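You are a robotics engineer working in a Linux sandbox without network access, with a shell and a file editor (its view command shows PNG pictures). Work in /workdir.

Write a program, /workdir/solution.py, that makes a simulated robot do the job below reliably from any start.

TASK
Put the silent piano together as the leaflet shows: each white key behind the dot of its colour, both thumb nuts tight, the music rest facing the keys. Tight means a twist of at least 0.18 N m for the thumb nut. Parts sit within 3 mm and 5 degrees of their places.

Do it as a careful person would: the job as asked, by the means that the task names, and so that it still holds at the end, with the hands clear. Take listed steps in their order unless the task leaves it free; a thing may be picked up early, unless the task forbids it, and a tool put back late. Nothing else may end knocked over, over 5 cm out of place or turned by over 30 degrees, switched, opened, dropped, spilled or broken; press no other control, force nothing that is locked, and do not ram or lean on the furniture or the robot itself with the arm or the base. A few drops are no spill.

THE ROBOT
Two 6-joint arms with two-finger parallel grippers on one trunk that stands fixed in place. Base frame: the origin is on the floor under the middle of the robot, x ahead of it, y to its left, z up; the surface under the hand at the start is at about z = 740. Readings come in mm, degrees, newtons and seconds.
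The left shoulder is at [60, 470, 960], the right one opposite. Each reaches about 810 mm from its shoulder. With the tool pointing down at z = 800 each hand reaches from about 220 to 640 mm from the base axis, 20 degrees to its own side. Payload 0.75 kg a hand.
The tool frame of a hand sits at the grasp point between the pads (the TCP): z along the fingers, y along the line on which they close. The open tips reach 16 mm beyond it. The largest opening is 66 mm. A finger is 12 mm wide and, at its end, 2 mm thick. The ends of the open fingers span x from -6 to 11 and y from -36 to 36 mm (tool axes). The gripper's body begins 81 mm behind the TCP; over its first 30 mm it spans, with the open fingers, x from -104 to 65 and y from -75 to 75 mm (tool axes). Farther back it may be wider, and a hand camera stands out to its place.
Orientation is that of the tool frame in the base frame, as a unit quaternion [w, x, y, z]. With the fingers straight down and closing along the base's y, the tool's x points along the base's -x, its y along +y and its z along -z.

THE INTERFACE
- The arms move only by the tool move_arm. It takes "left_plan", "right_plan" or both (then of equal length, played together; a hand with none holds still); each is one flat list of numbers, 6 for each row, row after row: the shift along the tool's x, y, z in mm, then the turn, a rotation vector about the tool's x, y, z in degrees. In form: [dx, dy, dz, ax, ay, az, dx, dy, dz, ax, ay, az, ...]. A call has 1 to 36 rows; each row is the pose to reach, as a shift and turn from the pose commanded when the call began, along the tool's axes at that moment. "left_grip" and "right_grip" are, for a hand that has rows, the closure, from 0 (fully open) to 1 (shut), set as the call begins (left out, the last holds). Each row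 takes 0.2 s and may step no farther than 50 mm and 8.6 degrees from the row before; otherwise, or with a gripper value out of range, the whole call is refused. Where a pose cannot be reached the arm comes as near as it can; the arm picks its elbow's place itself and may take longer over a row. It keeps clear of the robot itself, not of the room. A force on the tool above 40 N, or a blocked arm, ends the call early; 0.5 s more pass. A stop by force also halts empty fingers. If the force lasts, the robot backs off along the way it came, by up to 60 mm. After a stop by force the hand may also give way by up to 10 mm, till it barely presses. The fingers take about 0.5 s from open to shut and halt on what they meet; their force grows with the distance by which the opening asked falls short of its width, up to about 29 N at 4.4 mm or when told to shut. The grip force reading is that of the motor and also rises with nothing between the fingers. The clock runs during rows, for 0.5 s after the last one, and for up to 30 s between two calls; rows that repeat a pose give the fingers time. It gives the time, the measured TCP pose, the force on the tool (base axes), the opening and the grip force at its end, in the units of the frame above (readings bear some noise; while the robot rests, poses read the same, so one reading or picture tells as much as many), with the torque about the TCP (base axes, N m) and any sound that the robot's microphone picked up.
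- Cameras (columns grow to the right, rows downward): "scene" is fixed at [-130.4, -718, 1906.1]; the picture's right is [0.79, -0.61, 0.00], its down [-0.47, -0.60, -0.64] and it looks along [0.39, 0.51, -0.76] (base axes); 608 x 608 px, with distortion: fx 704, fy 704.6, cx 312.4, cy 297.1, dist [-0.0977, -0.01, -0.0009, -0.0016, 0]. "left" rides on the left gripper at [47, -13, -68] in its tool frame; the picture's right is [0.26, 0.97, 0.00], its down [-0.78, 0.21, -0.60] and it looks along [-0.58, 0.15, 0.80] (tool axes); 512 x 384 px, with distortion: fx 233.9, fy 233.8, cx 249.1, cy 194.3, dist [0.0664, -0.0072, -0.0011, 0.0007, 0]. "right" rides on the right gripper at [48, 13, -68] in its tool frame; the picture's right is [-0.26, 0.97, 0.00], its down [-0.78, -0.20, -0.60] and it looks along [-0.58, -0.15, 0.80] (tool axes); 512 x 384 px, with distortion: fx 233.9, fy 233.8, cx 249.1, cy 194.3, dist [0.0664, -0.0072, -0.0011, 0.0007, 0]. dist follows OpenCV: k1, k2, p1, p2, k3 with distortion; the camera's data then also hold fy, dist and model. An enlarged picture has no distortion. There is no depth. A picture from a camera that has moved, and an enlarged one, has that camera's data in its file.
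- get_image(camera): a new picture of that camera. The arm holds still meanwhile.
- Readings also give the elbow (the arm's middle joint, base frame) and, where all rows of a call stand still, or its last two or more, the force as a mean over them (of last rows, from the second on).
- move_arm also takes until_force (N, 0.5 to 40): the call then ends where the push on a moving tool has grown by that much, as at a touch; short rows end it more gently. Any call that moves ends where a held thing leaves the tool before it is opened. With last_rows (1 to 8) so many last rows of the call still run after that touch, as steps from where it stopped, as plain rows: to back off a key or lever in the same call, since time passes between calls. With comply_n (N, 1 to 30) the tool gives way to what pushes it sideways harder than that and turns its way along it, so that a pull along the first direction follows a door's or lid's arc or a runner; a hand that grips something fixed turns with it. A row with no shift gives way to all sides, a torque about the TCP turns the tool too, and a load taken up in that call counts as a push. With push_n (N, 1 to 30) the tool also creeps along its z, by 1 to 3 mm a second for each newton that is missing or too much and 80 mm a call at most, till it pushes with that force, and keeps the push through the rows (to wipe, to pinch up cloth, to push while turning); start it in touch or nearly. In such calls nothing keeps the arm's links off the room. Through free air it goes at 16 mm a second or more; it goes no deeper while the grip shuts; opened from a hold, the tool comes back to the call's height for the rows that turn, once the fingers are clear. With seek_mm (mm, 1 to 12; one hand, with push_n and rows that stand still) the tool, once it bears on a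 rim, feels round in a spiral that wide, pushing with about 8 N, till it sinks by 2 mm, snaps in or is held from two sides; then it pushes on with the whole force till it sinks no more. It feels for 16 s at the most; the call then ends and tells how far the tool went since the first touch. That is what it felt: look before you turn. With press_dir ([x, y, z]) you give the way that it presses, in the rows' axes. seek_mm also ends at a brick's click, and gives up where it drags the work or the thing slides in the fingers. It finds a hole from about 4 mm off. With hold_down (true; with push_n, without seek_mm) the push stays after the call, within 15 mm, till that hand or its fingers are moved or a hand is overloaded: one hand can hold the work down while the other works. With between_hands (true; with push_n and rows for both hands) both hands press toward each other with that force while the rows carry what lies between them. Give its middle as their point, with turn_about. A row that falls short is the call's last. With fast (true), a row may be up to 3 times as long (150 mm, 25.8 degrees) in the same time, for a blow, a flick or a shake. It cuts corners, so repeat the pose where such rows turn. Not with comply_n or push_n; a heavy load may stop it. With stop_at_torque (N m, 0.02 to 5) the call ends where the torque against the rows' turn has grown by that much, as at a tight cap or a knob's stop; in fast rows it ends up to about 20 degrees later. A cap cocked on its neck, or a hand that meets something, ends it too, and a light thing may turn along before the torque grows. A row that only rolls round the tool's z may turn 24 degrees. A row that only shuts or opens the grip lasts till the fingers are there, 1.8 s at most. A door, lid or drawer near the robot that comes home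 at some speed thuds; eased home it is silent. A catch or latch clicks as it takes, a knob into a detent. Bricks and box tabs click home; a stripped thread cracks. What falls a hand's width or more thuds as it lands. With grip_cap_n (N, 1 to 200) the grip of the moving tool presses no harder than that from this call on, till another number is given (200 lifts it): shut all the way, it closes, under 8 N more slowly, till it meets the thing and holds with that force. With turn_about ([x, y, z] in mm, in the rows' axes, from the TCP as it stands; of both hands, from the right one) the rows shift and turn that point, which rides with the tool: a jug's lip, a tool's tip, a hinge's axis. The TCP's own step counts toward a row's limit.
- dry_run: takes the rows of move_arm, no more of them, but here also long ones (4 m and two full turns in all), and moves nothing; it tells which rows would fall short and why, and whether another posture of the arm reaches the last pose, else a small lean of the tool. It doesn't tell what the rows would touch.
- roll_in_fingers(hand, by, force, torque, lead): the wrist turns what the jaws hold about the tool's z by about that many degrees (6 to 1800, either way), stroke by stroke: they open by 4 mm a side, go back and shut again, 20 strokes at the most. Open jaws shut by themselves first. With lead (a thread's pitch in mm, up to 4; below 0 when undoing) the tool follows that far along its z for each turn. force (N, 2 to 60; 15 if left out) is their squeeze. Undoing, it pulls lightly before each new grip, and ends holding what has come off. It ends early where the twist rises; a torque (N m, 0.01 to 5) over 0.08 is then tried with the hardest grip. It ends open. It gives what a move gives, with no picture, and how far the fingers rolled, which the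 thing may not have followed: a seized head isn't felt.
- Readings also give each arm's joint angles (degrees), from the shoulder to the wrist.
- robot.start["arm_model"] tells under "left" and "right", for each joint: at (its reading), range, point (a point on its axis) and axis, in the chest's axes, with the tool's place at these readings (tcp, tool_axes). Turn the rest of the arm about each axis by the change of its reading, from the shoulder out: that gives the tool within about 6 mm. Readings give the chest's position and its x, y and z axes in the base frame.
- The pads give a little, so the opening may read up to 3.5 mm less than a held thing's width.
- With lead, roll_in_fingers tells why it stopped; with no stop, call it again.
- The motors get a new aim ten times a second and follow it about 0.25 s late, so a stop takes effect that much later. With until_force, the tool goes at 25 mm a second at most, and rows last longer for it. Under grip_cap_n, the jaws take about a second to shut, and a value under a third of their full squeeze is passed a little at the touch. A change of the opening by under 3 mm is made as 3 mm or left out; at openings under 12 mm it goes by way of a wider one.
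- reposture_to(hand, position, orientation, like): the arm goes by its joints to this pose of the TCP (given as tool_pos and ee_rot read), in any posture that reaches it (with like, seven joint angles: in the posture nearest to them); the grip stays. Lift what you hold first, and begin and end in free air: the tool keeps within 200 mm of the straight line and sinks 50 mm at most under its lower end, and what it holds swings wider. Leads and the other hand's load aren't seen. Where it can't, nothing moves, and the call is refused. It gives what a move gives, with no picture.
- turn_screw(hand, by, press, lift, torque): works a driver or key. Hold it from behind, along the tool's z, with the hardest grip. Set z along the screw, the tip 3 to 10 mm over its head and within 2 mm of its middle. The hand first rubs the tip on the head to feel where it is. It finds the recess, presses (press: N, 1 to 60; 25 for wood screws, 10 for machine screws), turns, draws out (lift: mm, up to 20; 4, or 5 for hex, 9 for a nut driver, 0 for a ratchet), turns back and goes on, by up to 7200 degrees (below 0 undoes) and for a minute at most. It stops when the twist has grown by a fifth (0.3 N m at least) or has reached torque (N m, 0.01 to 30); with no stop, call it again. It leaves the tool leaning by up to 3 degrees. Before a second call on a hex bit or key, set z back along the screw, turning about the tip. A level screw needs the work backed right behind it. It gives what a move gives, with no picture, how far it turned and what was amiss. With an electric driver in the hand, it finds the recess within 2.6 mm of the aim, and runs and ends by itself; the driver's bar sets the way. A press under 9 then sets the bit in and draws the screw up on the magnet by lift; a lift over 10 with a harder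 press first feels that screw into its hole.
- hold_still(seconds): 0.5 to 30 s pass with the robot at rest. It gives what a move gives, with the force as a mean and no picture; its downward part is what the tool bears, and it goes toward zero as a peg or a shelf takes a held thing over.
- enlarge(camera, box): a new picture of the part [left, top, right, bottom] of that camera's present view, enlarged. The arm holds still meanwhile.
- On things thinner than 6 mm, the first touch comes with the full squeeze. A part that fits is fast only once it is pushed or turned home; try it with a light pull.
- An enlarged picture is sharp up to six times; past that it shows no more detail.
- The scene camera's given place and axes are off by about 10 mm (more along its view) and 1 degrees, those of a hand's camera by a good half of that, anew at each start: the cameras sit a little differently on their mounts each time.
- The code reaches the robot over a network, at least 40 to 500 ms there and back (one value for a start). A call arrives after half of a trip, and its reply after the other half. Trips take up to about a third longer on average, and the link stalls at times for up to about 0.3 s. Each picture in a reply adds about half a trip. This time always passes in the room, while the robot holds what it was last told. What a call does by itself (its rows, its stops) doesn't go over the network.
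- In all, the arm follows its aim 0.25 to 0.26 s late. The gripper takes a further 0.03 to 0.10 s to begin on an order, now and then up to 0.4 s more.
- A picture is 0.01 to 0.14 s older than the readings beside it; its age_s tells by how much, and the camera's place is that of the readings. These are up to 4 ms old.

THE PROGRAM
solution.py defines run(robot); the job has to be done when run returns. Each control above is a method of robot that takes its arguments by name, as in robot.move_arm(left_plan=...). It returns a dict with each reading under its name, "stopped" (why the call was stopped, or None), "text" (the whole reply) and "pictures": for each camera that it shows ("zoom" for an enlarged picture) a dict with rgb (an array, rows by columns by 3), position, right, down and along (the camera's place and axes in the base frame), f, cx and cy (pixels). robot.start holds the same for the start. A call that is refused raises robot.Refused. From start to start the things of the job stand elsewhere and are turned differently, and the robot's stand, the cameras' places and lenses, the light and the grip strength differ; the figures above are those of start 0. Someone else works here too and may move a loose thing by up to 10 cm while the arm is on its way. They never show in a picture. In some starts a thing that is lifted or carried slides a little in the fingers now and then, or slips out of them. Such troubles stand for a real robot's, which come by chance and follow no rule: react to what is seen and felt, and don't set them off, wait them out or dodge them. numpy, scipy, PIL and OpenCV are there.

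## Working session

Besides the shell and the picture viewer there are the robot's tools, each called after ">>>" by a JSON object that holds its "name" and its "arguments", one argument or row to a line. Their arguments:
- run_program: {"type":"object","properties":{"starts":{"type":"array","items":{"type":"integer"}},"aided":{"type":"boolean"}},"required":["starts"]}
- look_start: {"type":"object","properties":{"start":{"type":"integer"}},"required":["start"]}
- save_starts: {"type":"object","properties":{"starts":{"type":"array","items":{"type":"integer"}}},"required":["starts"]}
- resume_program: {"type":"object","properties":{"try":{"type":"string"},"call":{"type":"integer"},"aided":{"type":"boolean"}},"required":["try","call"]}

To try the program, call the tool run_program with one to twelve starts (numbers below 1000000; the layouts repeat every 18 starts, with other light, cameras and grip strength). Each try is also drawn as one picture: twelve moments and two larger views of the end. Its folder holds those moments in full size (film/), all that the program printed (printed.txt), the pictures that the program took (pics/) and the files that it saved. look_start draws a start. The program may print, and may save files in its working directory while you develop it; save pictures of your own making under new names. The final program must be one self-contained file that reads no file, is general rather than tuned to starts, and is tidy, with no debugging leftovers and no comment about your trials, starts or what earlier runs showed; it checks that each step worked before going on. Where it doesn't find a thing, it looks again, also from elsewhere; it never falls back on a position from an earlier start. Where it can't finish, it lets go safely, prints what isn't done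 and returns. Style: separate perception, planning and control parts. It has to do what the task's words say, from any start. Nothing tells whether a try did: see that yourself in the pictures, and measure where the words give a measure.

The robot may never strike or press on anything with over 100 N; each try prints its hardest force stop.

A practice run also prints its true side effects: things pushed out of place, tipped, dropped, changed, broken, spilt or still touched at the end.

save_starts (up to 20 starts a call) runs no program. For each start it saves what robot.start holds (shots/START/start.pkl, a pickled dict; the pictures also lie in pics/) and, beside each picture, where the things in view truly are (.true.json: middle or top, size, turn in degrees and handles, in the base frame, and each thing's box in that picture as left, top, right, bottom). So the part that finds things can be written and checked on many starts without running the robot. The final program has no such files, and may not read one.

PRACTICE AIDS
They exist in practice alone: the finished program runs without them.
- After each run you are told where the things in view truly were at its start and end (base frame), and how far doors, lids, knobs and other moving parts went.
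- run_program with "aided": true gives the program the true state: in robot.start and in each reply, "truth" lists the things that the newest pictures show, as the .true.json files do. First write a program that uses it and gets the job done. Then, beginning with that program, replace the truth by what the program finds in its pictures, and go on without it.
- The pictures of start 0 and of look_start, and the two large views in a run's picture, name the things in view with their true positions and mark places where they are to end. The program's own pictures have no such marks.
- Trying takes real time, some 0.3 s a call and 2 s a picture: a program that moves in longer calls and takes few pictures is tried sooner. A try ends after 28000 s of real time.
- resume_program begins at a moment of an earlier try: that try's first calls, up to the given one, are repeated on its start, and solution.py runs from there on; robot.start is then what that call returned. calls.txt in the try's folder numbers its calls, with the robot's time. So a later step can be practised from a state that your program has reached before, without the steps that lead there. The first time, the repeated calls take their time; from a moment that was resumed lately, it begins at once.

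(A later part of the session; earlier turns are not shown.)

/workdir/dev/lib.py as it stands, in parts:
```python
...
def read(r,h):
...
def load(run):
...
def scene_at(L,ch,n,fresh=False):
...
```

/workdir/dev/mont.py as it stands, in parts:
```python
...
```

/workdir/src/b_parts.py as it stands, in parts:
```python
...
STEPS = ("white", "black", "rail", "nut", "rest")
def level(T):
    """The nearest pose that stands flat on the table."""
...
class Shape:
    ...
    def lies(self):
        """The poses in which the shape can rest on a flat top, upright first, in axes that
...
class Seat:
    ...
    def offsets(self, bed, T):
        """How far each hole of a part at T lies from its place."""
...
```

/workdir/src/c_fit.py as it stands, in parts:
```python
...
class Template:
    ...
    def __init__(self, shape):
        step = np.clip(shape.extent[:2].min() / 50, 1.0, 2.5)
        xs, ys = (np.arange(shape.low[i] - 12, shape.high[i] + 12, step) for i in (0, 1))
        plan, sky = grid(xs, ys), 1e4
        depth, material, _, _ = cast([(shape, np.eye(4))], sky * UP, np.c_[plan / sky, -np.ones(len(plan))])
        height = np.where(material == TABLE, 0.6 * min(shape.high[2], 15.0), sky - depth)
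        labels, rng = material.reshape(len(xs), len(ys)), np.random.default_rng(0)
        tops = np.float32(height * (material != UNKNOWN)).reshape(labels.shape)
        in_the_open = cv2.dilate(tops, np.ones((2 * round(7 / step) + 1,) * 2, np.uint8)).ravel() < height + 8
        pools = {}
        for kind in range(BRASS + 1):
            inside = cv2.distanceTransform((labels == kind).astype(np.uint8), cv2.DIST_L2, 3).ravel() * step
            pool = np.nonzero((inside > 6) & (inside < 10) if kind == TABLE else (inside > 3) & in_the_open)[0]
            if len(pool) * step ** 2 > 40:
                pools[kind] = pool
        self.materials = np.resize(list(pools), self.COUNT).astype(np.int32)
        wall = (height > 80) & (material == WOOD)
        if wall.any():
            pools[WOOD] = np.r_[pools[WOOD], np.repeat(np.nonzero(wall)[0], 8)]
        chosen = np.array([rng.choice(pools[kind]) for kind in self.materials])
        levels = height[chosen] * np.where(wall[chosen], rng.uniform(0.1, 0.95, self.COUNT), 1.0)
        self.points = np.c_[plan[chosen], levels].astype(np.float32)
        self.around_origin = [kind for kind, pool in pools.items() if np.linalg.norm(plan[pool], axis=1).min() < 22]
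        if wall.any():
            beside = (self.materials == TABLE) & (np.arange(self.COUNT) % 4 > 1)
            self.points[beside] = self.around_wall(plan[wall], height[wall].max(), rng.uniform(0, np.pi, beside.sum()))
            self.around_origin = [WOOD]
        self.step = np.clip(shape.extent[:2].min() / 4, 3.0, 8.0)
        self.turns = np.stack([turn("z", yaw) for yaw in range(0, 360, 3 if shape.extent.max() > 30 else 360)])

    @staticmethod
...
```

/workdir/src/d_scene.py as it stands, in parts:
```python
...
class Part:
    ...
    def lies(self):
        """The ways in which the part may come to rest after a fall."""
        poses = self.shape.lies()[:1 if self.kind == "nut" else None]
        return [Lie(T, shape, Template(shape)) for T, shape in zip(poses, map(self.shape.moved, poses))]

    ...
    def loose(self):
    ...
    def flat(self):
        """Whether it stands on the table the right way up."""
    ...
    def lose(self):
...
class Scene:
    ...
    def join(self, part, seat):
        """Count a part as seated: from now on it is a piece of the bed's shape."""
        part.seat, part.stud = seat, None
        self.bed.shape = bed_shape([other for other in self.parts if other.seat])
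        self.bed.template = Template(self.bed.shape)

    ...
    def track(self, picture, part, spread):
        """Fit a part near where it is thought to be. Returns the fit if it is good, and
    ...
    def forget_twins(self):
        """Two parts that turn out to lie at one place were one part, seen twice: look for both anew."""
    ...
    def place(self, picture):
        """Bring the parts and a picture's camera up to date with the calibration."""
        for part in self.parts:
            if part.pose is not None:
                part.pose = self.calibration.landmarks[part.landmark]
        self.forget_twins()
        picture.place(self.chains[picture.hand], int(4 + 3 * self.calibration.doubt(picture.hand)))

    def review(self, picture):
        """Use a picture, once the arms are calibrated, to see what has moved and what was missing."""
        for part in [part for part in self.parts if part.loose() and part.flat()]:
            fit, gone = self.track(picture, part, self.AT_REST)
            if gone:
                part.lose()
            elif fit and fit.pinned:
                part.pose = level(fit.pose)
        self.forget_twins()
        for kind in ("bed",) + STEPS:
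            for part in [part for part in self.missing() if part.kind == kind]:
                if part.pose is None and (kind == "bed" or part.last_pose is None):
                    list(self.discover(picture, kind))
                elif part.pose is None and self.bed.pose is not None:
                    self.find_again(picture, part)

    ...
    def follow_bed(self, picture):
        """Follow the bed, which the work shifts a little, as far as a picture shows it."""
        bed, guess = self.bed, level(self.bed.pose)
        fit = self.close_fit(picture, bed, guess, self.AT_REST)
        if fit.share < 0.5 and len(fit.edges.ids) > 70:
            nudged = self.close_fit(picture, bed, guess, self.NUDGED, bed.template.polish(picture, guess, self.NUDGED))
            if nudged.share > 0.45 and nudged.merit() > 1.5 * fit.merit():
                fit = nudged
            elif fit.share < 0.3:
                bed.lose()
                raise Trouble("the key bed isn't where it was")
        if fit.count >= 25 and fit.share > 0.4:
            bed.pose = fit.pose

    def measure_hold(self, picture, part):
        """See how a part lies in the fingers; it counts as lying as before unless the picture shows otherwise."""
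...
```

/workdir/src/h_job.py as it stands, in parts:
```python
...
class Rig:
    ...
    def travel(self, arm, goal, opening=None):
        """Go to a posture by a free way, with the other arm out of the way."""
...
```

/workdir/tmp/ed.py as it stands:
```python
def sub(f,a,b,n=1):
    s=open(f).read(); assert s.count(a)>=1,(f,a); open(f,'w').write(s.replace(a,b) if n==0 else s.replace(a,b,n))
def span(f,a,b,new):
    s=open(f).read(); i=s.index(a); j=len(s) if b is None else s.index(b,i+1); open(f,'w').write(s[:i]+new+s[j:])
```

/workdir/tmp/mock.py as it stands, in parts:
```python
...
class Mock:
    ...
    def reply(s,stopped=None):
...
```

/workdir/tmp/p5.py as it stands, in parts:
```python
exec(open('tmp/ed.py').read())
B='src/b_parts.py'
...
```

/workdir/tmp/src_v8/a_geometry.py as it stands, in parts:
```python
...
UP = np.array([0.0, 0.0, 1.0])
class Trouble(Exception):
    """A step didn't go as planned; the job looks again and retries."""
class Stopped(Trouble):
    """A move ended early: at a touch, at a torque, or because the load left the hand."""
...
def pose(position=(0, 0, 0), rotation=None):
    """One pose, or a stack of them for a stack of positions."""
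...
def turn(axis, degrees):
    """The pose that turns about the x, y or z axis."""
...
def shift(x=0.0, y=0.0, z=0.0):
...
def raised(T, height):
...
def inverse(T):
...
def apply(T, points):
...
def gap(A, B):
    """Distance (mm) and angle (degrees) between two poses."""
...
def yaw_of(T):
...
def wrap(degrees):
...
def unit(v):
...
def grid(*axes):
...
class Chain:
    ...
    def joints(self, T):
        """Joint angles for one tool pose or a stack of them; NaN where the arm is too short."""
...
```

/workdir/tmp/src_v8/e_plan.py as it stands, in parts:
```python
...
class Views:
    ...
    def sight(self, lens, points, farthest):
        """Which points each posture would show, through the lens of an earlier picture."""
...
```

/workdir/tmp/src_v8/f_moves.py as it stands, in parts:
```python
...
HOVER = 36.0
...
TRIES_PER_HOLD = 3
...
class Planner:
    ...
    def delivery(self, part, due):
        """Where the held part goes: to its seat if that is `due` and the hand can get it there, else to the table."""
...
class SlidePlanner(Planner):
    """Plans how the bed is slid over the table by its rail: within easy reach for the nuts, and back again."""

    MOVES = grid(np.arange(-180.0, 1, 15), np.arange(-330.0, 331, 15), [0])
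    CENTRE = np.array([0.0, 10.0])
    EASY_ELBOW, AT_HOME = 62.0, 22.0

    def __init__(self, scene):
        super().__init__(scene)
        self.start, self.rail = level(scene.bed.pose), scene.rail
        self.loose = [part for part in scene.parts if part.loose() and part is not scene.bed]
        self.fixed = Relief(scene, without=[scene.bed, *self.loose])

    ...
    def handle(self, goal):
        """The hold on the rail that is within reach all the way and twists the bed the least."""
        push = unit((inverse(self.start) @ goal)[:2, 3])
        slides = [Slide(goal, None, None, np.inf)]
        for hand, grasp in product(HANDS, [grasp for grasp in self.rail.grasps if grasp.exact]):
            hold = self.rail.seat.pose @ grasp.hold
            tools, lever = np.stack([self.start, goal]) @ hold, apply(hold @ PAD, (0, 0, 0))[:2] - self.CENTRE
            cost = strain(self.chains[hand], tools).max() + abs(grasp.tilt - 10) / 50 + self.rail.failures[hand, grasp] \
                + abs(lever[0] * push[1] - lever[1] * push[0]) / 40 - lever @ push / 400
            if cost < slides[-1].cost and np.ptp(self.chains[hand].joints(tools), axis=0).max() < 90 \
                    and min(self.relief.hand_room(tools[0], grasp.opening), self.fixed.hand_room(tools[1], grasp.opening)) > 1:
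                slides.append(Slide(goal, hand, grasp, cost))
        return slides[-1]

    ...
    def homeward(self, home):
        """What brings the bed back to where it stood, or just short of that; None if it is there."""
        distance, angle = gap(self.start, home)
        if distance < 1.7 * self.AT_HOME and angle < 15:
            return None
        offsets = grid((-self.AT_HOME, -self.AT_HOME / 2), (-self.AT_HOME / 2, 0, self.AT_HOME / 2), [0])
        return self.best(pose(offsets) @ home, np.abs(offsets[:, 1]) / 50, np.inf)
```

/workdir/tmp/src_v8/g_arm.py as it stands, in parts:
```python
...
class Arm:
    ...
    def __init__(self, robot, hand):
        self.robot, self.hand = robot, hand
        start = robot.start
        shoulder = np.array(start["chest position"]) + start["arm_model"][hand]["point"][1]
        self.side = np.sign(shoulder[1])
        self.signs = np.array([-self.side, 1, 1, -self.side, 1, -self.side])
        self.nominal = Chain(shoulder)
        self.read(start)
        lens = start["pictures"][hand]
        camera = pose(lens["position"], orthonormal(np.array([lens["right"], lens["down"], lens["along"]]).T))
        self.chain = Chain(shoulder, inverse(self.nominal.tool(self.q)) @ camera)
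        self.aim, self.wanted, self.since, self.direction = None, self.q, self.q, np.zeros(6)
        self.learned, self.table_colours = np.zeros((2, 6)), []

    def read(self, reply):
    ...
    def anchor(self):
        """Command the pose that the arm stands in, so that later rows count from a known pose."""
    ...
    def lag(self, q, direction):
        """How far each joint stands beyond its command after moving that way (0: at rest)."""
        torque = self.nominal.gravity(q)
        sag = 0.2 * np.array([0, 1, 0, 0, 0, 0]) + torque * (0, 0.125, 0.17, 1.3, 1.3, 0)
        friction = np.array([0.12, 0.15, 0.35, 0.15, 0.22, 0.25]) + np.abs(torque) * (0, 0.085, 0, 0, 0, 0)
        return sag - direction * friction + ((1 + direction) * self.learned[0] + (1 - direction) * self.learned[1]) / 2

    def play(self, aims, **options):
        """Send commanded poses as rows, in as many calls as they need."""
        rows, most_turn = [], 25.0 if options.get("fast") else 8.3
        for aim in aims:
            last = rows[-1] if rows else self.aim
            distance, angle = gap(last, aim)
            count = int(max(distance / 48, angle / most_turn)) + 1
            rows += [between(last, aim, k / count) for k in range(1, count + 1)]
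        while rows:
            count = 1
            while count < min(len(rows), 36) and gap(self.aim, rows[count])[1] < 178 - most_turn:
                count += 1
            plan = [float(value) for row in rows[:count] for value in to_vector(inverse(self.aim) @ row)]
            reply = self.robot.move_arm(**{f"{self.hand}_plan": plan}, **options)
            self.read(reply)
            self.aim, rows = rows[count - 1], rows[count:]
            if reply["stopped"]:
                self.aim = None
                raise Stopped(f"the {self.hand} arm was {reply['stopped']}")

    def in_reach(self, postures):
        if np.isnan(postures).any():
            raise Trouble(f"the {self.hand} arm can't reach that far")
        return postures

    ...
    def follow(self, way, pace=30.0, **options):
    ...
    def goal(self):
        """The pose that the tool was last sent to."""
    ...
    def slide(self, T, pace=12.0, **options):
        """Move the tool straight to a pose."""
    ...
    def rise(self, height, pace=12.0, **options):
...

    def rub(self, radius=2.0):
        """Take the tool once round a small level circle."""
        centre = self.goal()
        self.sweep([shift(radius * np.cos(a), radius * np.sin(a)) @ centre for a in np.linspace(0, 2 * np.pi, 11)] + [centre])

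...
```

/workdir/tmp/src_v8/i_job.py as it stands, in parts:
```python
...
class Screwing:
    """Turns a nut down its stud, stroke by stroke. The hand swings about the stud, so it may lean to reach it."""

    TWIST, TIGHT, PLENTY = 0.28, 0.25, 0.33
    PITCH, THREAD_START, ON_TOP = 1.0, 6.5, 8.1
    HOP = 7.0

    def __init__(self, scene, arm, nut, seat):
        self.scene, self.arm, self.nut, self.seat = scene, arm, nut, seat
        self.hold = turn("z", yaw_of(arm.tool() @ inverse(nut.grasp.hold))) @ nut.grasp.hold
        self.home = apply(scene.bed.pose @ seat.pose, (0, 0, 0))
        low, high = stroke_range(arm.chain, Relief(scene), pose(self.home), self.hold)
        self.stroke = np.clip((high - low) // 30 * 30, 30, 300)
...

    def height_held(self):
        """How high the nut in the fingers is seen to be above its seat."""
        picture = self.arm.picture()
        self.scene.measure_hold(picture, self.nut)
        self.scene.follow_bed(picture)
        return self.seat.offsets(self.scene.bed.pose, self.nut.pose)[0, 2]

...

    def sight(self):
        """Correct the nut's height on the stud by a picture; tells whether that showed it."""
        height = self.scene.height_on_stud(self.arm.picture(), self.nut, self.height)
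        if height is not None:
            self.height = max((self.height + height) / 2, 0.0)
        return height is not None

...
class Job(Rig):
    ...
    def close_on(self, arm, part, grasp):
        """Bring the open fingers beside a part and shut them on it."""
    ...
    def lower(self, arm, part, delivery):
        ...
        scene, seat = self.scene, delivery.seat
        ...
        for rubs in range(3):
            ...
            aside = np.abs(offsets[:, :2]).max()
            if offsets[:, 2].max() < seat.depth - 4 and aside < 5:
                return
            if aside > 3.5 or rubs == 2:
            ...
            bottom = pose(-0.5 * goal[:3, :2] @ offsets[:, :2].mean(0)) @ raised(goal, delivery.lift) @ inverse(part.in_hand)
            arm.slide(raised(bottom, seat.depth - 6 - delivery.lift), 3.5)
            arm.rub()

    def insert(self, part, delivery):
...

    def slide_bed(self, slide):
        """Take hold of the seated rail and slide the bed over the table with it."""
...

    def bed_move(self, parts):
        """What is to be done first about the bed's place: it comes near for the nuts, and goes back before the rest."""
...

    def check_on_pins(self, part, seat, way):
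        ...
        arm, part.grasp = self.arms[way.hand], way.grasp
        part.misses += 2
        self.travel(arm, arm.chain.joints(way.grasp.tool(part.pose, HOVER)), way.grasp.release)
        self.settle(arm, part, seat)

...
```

```bash
cd /workdir; cat > tmp/p6.py <<'E'
exec(open('tmp/ed.py').read())
B,C,D,F,G,H,I=['src/%s.py'%n for n in 'b_parts c_fit d_scene f_moves g_arm h_job i_job'.split()]
# arm
sub(G,"        self.learned, self.table_colours = np.zeros((2, 6)), []\n","        self.learned, self.give, self.table_colours = np.zeros((2, 6)), np.zeros(6), []\n")
sub(G,"        return sag - direction * friction + ((1 + direction) * self.learned[0] + (1 - direction) * self.learned[1]) / 2\n",
"        learned = ((1 + direction) * self.learned[0] + (1 - direction) * self.learned[1]) / 2\n        return sag - direction * friction + learned - self.give\n")
sub(G,'''                raise Stopped(f"the {self.hand} arm was {reply['stopped']}")
''','''                raise Stopped(f"the {self.hand} arm was {reply['stopped']}")
            if "out of reach" in reply["text"]:
                self.aim = None
                if rows:
                    raise Trouble(f"the {self.hand} arm fell short")
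''')
sub(G,'''    def rub(self, radius=2.0):
        """Take the tool once round a small level circle."""
        centre = self.goal()
''','''    def haul(self, T):
        """Move toward a pose against a heavy load. What the joints give under it is added to the commands that follow."""
        self.slide(T, 8.0)
        self.give = self.give + (self.wanted - self.q) * (1, 1, 1, 1, 1, 0)
        self.wanted = self.since = self.q

    def relax(self):
        """Stop pulling at a load, and stay where the tool has got to."""
        self.give = np.zeros(6)
        self.anchor()

    def rub(self, centre, radius=2.0):
        """Take the tool once round a small level circle about a pose."""
''')
sub(I,'''            arm.slide(raised(bottom, seat.depth - 6 - delivery.lift), 3.5)
            arm.rub()
''','''            arm.slide(raised(bottom, seat.depth - 6 - delivery.lift), 3.5)
            arm.rub(arm.goal())
''')
sub(I,"            if offsets[:, 2].max() < seat.depth - 4 and aside < 5:\n","            if offsets[:, 2].max() + np.ptp(offsets[:, 2]) < seat.depth - 3.5 and aside < 5:\n")
sub(I,"        part.misses += 2\n","        part.misses += TRIES_PER_HOLD\n")
# nut start
span(I,"    def height_held(self):","    def sight(self):",'''    def held_at(self):
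        """Where the nut in the fingers is seen to be, from its seat, in the base's axes."""
        picture = self.arm.picture()
        self.scene.measure_hold(picture, self.nut)
        self.scene.follow_bed(picture)
        return (self.nut.pose - self.scene.bed.pose @ self.seat.pose)[:3, 3]

    def comes_off(self):
        """Try with a light pull whether the nut is still free of the thread; if it isn't, the hand goes back down."""
        down = self.arm.goal()
        self.arm.rise(14.0, 3.0)
        if self.held_at()[2] > self.STUD_END + 3.5:
            return True
        self.arm.slide(down, 3.0)
        return False

    def start(self):
        """Set the held nut, which hovers over the stud, on the thread and give it a first stroke."""
        arm, nut = self.arm, self.nut
        height = self.seat.offsets(self.scene.bed.pose, arm.tool() @ nut.in_hand)[0, 2]
        nut.holder, nut.stud = None, self.seat
        arm.slide(raised(arm.goal(), self.THREAD_START - 2.5 - height), 2.0)
        for rubs in range(3):
            at = self.held_at()
            if at[2] + max(np.hypot(*at[:2]) - 1.0, 0) < self.STUD_END - 0.7 + 0.4 * rubs:
                break
            if rubs < 2:
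                arm.rub(shift(*np.clip(-at[:2], -3, 3)) @ arm.goal())
            elif self.comes_off():
                nut.holder, nut.stud = arm.hand, None
                raise Trouble("the thumb nut didn't go on its stud")
        self.twist((arm.goal() @ nut.in_hand)[:3, 3], self.end)

''')
sub(I,"PITCH, THREAD_START, ON_TOP = 1.0, 6.5, 8.1","PITCH, THREAD_START, STUD_END = 1.0, 6.5, 8.0")
# slide
span(I,"    def slide_bed(self, slide):","    def bed_move(self, parts):",'''    def tow(self, arm, goal):
        """Slide the gripped bed toward a goal, in legs that are short until it follows. Tells whether it got there."""
        bed = self.scene.bed
        hold, opening, stride = inverse(level(bed.pose)) @ arm.tool(), arm.opening, 12.0
        for _ in range(24):
            start = bed.pose = level(arm.tool() @ inverse(hold))
            way, twist = (goal - start)[:3, 3], np.clip(wrap(yaw_of(goal) - yaw_of(start)), -2, 2)
            if np.linalg.norm(way) < 7:
                return True
            if abs(arm.opening - opening) > 2.5 or gap(arm.tool(), arm.chain.tool(arm.q + arm.give))[0] > 60:
                break
            grip = (start @ hold)[:3, 3]
            arm.haul(pose(grip + min(stride, np.linalg.norm(way)) * unit(way) + UP) @ turn("z", twist) @ pose(-grip) @ start @ hold)
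            stride = np.clip(3 * np.linalg.norm(arm.tool()[:2, 3] - grip[:2]) - 8, 12, 60)
        return False

    def slide_bed(self, slide):
        """Take hold of the seated rail and slide the bed over the table with it."""
        scene, arm, grasp = self.scene, self.arms[slide.hand], slide.grasp
        bed, rail = scene.bed, scene.rail
        rail.failures[arm.hand, grasp] += 2
        self.travel(arm, arm.chain.joints(grasp.tool(bed.pose @ rail.seat.pose, HOVER)), grasp.opening)
        scene.follow_bed(arm.picture())
        rail.pose = bed.pose @ rail.seat.pose
        self.close_on(arm, rail, grasp)
        rail.holder, in_hand = None, inverse(arm.tool()) @ bed.pose
        try:
            rail.failures[arm.hand, grasp] -= self.tow(arm, slide.goal)
        finally:
            arm.relax()
            bed.pose, bed.misses = level(arm.tool() @ in_hand), 0
            arm.grip(grasp.opening)
            arm.rise(HOVER)
        scene.follow_bed(arm.picture())

''')
sub(F,"    MOVES = grid(np.arange(-180.0, 1, 15), np.arange(-330.0, 331, 15), [0])\n","    MOVES = np.array([move for move in grid(np.arange(-180.0, 1, 15), np.arange(-330.0, 331, 15), [0]) if np.linalg.norm(move) > 25])\n")
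sub(F,"+ abs(lever[0] * push[1] - lever[1] * push[0]) / 40 - lever @ push / 400","+ abs(lever[0] * push[1] - lever[1] * push[0]) / 40 + (lever[0] / 90) ** 2 - lever @ push / 400")
span(F,"        distance, angle = gap(self.start, home)","        offsets = grid((-self.AT_HOME","        if gap(self.start, home)[0] < 1.7 * self.AT_HOME:\n            return None\n")
# lose the bed only once
sub(D,'''            elif fit.share < 0.3:
                bed.lose()
''','''            elif fit.share < 0.3 and not bed.misses:
                bed.misses += 1
                bed.lose()
''')
sub(D,"        part.seat, part.stud = seat, None\n","        part.seat, part.stud, self.bed.misses = seat, None, 0\n")
# neighbours
span(D,'    def review(self, picture):','        self.forget_twins()\n        for kind in ("bed",) + STEPS:','''    def watch(self, picture, but=None):
        """Check the loose parts that a picture shows; tells whether one of them is gone."""
        missing = self.missing()
        for part in [part for part in self.parts if part.loose() and part.flat() and part is not but]:
            fit, gone = self.track(picture, part, self.AT_REST)
            if gone:
                part.lose()
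            elif fit and fit.pinned and but is None:
                part.pose = level(fit.pose)
        return self.missing() != missing

    def review(self, picture):
        """Use a picture, once the arms are calibrated, to see what has moved and what was missing."""
        self.watch(picture)
''')
# nut on its rim
sub(D,'poses = self.shape.lies()[:1 if self.kind == "nut" else None]','poses = self.shape.lies()[:2 if self.kind == "nut" else None]')
sub(C,"        self.turns = np.stack([turn(\"z\", yaw) for yaw in range(0, 360, 3 if shape.extent.max() > 30 else 360)])\n",
"        pitch = 3 if shape.extent.max() > 30 else 15 if np.ptp(shape.extent[:2]) > 1 else 360\n        self.turns = np.stack([turn(\"z\", yaw) for yaw in range(0, 360, pitch)])\n")
E
python3 tmp/p6.py; cat > tmp/w1.py <<'E'
exec(open('/workdir/dev/lib.py').read())
import re
for run in sorted(glob.glob('runs/017_*'))[int(sys.argv[1])::2]:
    if '23' in run: continue
    L,ch,pic=load(run); txt=open(run+'/notes.txt').read(); out=[]; t0=time.time(); k=0
    for name,n in re.findall(r'confirm (.*?) pic (\d+)',txt):
        n=int(n)
        try: p=pic(n); sc=scene_at(L,ch,n)
        except Exception: continue
        tool=ch[p.hand].tool(p.q); c=[q for q in sc.parts if q.name==name and q.loose()]
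        if not c: continue
        tgt=min(c,key=lambda q:np.linalg.norm(apply(q.pose,q.shape.middle)-tool[:3,3])); m=sc.missing(); k+=1
        if sc.watch(p,tgt):
            for q in sc.missing():
                if q not in m:
                    mid=apply(q.last_pose,q.shape.middle); d=min([np.linalg.norm(mid[:2]-t['centre'][:2]) for t in L['pics'][n]['truth'] if q.name.split()[0] in t['name']] or [-1]); out.append('%d:%s(%.0f)'%(n,q.name,d))
    print(run[-7:],k,out,'%.2f s each'%((time.time()-t0)/k),flush=True)
E
python3 tmp/w1.py 0 > tmp/o0 2>&1 & python3 tmp/w1.py 1 > tmp/o1 2>&1; wait; cat tmp/o0 tmp/o1
```

```text
start18 33 [] 0.13 s each
start20 35 [] 0.10 s each
start22 30 [] 0.11 s each
start25 35 [] 0.09 s each
start28 29 [] 0.11 s each
start34 27 [] 0.09 s each
start19 33 [] 0.14 s each
start21 31 [] 0.09 s each
start27 35 [] 0.07 s each
start29 81 [] 0.07 s each
start35 36 [] 0.08 s each
```

```bash
cd /workdir && wc -l src/*.py dev/*.py && cat build.sh && cat dev/trace.py
```

```text
   213 src/a_geometry.py
   345 src/b_parts.py
   374 src/c_fit.py
   494 src/d_scene.py
   162 src/e_plan.py
   324 src/f_moves.py
   180 src/g_arm.py
   125 src/h_job.py
   542 src/i_job.py
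    59 dev/base.py
    29 dev/base2.py
   161 dev/c_fit0.py
    36 dev/coarse0.py
    25 dev/dims.py
    13 dev/e1.py
    41 dev/e10.py
    42 dev/e2.py
    18 dev/e3.py
    24 dev/e4.py
    32 dev/e5.py
    21 dev/e6.py
     9 dev/e7.py
    55 dev/e8.py
     8 dev/e9.py
    56 dev/geo.py
    19 dev/kin0.py
    56 dev/lib.py
     4 dev/mkcache.py
    78 dev/model0.py
    15 dev/mont.py
    13 dev/plot.py
     8 dev/show.py
   113 dev/trace.py
    26 dev/vis0.py
  3720 total
#!/bin/sh
# ./build.sh [experiment]  -> solution.py
cd /workdir; cat src/*.py > solution.py
if [ -n "$1" ]; then cat dev/trace.py dev/$1.py >> solution.py; fi
python3 -m py_compile solution.py


# ---------------------------------------------------------------- development only
import pickle, time, traceback, os
np.set_printoptions(precision=2, suppress=True, linewidth=200)
LOG = {'calls': [], 'pics': 0}; LAST = {}
NOTES = open('notes.txt', 'w')
def note(*a): print('[%d %.0f]' % (len(LOG['calls']), LOG.get('clock', 0)), *a, file=NOTES, flush=True)
CAP = [2000]
class Spy:
    def __init__(s, r): s.r = r; s.start = r.start; s.Refused = r.Refused
    def __getattr__(s, n):
        def f(**kw):
            if LOG.get('clock', 0) > CAP[0]: raise TimeoutError('cap')
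            rep = getattr(s.r, n)(**kw)
            LOG['calls'].append((n, kw, {k: v for k, v in rep.items() if k != 'pictures'})); LOG['clock'] = rep.get('clock', LOG.get('clock', 0))
            if n == 'enlarge': LAST.update(rep['pictures']['zoom'], hand=kw['camera'], call=len(LOG['calls']), truth=rep.get('truth')); LOG['pics'] += 1
            elif n != 'get_image':
                lines = [t for t in rep['text'].split('\n') if not t.startswith(('left_', 'right_', 'chest', 'clock')) and 'joints allow' not in t and t.strip()]
                if rep.get('stopped') or 'reach' in rep['text'] or n not in ('move_arm', 'reposture_to') or 'sound' in rep['text'] or 'heard' in rep['text']: note(n, rep.get('stopped'), lines)
            return rep
        return f
_picture = Arm.picture
def picture(self, *a, **k):
    p = _picture(self, *a, **k); p.number = LOG['pics'] - 1
    LAST.update(q=p.q, opening=p.opening, gain=COLOURS[TABLE] / np.median(self.table_colours or [COLOURS[TABLE]], axis=0), parts=snapshot(JOB[0]))
    pickle.dump(LAST, open('p_%d.pkl' % p.number, 'wb')); return p
Arm.picture = picture
JOB = []
def snapshot(job):
    sc = job.scene
    return [(p.name, p.pose, p.holder, p.in_hand, None if p.seat is None else sc.seats.index(p.seat), None if p.grasp is None else p.grasps.index(p.grasp), p.last_pose) for p in sc.parts]
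def state(job):
    return dict(chains={h: (a.chain.shoulder, a.chain.mount, a.chain.errors.copy()) for h, a in job.arms.items()},
                parts=snapshot(job), learned={h: a.learned.copy() for h, a in job.arms.items()},
                colours={h: list(a.table_colours) for h, a in job.arms.items()}, table=None if job.scene.table is None else (job.scene.table.inland, job.scene.table.heights))
def traced(cls, name, before=None, after=None):
    f = getattr(cls, name)
    def g(self, *a, **k):
        b = before(self, *a, **k) if before else None
        try: r = f(self, *a, **k)
        except Trouble as e:
            if not getattr(e, 'noted', 0): e.noted = 1; note('TROUBLE in', name, e)
            raise
        if after: after(self, b, r, *a, **k)
        return r
    setattr(cls, name, g)
def gdesc(part, g):
    tip = (g.hold @ PAD)[:3, 3]; return '%.0f,%.0f,%.0f/%d yaw%.0f' % (*tip, g.tilt, yaw_of(g.hold)) + (' rescue%s' % g.outward.round() if g.rescue else '')
traced(Job, 'fetch', lambda s, pk: note('FETCH', pk.part.name, pk.hand, gdesc(pk.part, pk.grasp), 'cost %.1f' % pk.cost, 'at', pk.part.pose[:2, 3], '' if pk.spot is None else 'relay to %s' % pk.spot[:2, 3]))
traced(Job, 'insert', lambda s, p, d: note('INSERT', p.name, d.seat.pose[:3, 3], 'lift %.1f' % d.lift, 'q', s.arms[p.holder].chain.joints(d.pose @ inverse(p.in_hand)).round()))
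traced(Job, 'set_down', lambda s, p, T: note('SET DOWN', p.name, T[:2, 3]))
traced(Job, 'step')
traced(Job, 'drag', lambda s, p: note('DRAG', p.name, p.pose[:3, 3], p.pose[2, :3]))
traced(Rig, 'look_from', None, lambda s, b, r, arm, q: note('look', arm.hand, 'pic', r.number, 'doubt %.2f' % s.scene.calibration.doubt(arm.hand), 'missing', [p.name[:5] for p in s.scene.missing()] if len(s.scene.missing()) < 6 else len(s.scene.missing())))
traced(Arm, 'ease', None, lambda s, b, r, T, *a: note('  ease', to_vector(pose(-T[:3, 3]) @ s.tool() @ pose(rotation=T[:3, :3].T)), 'dq', s.q - s.chain.joints(T), s.direction.astype(int)))
traced(Arm, 'grip', None, lambda s, b, r, o, **k: note('  grip', o, '->', s.opening))
FITS = []
traced(Scene, 'close_fit', None, lambda s, b, r, *a: FITS.append('%d/%.2f' % (r.count, r.share)))
def fits(): t = ' '.join(FITS); FITS.clear(); return t
traced(Scene, 'confirm', lambda s, pic, p: p.pose, lambda s, b, r, pic, p: note('  confirm', p.name, 'pic', pic.number, to_vector(inverse(b) @ p.pose), fits()))
traced(Scene, 'measure_hold', lambda s, pic, p: p.in_hand, lambda s, b, r, pic, p: note('  hold pic', pic.number, to_vector(inverse(b) @ p.in_hand), fits()))
traced(Scene, 'above_seat', None, lambda s, b, r, pic, p, seat: note('  above_seat pic', pic.number, r, seat.offsets(s.bed.pose, p.pose).ravel(), fits()))
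def _off(s, b, r, arm, p):
    seat = min(s.scene.open_seats(p), key=lambda seat: np.abs(seat.offsets(s.scene.bed.pose, p.pose)[:, :2]).max()); note('  offsets', seat.offsets(s.scene.bed.pose, p.pose).ravel())
traced(Job, 'sight_on_bed', None, _off)
def run(robot):
    t0, c0 = time.time(), time.process_time(); spy = Spy(robot); job = Job(spy); job.robot = spy; JOB.append(job)
    try: main(job)
    except Exception: print(traceback.format_exc()[-700:]); note(traceback.format_exc())
    finally:
        LOG['state'] = state(job); LOG['start'] = dict(robot.start); pickle.dump(LOG, open('log.pkl', 'wb'))
        print('real %.0f cpu %.0f pics %d' % (time.time() - t0, time.process_time() - c0, LOG['pics']), 'mem', __import__('resource').getrusage(0).ru_maxrss // 1024)
def restore(job, S):
    sc = job.scene
    for h, a in job.arms.items():
        a.chain.shoulder, a.chain.mount, a.chain.errors = S['chains'][h][0], S['chains'][h][1], S['chains'][h][2].copy(); a.table_colours = list(S['colours'][h]); a.learned = S['learned'][h].copy()
    for p, (n, T, holder, in_hand, seat, grasp, *_) in zip(sc.parts, S['parts']):
        p.pose, p.last_pose, p.holder, p.in_hand, p.grasp = T, T, holder, in_hand, None if grasp is None else p.grasps[grasp]
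        if seat is not None: sc.join(p, sc.seats[seat])
    t = sc.table = TableMap.__new__(TableMap); t.inland, t.heights = S['table']
def surveyed(job):
    key = '/workdir/cache/%s.pkl' % '_'.join('%.1f' % v for v in job.robot.start['pictures']['scene']['position'])
    if os.path.exists(key):
        restore(job, pickle.load(open(key, 'rb'))); job.home = level(job.scene.bed.pose)
        for a in job.arms.values(): a.grip(66.0); job.lenses[a.hand] = a.picture()
    else:
        job.survey(); LOG['surveyed'] = (key, state(job))
def zoom(arm,P,size):
    C=arm.chain.camera(arm.q); X=apply(inverse(C),P); u=X[:2]/X[2]*234+[249,194]; w=np.clip(size/X[2]*234/2,45,250)
    u=np.clip(u,[w,w*.75],[512-w,384-w*.75]); return arm.picture([u[0]-w,u[1]-w*.75,u[0]+w,u[1]+w*.75])
traced(Scene, 'find_again', None, lambda s, b, r, pic, p: note('  find_again', p.name, 'pic', pic.number, None if p.pose is None else (p.pose[:3, 3].round(), p.pose[2, :3]), fits()))
traced(Scene, 'sight_offered', lambda s, pic, p: p.pose, lambda s, b, r, pic, p: note('  offered pic', pic.number, to_vector(inverse(b) @ p.pose), fits()))
traced(Job, 'hand_over', lambda s, p: note('HAND OVER', p.name), lambda s, b, r, p: note('  handed', p.holder, gdesc(p, p.grasp), p.pose[:3, 3], [a.q.round() for a in s.arms.values()]))
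_feel = Screwing.feel
def feel(self):
    for k, t in enumerate(_feel(self)):
        note('  feel', t, '' if self.idle_torques is None else round(t - self.idle_torques[k], 2)); yield t
Screwing.feel = feel
traced(Screwing, 'twist_taken', None, lambda s, b, r: note('  twist taken', r))
traced(Screwing, 'comes_off', None, lambda s, b, r: note('  comes_off', r))
traced(Job, 'slide_bed', lambda s, sl: note('SLIDE', sl.hand, gdesc(s.scene.rail, sl.grasp), s.scene.bed.pose[:2, 3], round(yaw_of(s.scene.bed.pose), 1), '->', sl.goal[:2, 3], round(yaw_of(sl.goal), 1)), lambda s, b, r, sl: note('  slid', s.scene.bed.pose[:2, 3], round(yaw_of(s.scene.bed.pose), 1)))
traced(Job, 'check_on_pins', lambda s, p, seat, way: note('CHECK ON PINS', p.name, way.hand))
traced(Job, 'lower', None, lambda s, b, r, arm, p, d: note('  lowered', d.seat.offsets(s.scene.bed.pose, p.pose).ravel()))
traced(Arm, 'rub', lambda s: note('  RUB'))
traced(Scene, 'follow_bed', lambda s, pic: s.bed.pose, lambda s, b, r, pic: note('  bed pic', pic.number, to_vector(inverse(b) @ s.bed.pose), fits()))
traced(Scene, 'height_on_stud', None, lambda s, b, r, pic, nut, h: note('  on_stud pic', pic.number, r, 'thought %.1f' % h, nut.stud.offsets(s.bed.pose, nut.pose).ravel(), fits()))
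traced(Screwing, 'start', lambda s: note('SCREW start stroke', s.stroke, 'end', s.end, 'tilt', s.nut.grasp.tilt))
traced(Screwing, 'height_held', None, lambda s, b, r: note('  on stud', s.seat.offsets(s.scene.bed.pose, s.nut.pose).ravel()))
traced(Screwing, 'twist', lambda s, *a, **k: (s.grip_point(), s.angle()), lambda s, b, r, c, by, move=0, *a, **k: note('  twist', by, 'stop', r, 'turned %.0f' % (s.angle() - b[1]), 'from', b[0] - s.nut_point(), 'dragged', s.grip_point() - b[0], 'pull', move, 'h %.1f' % s.height))
traced(Screwing, 'regrip'); traced(Screwing, 'tighten')
traced(Job, 'recover', lambda s: note('RECOVER'))
traced(Scene, 'join', lambda s, p, seat: note('SEATED', p.name))
```

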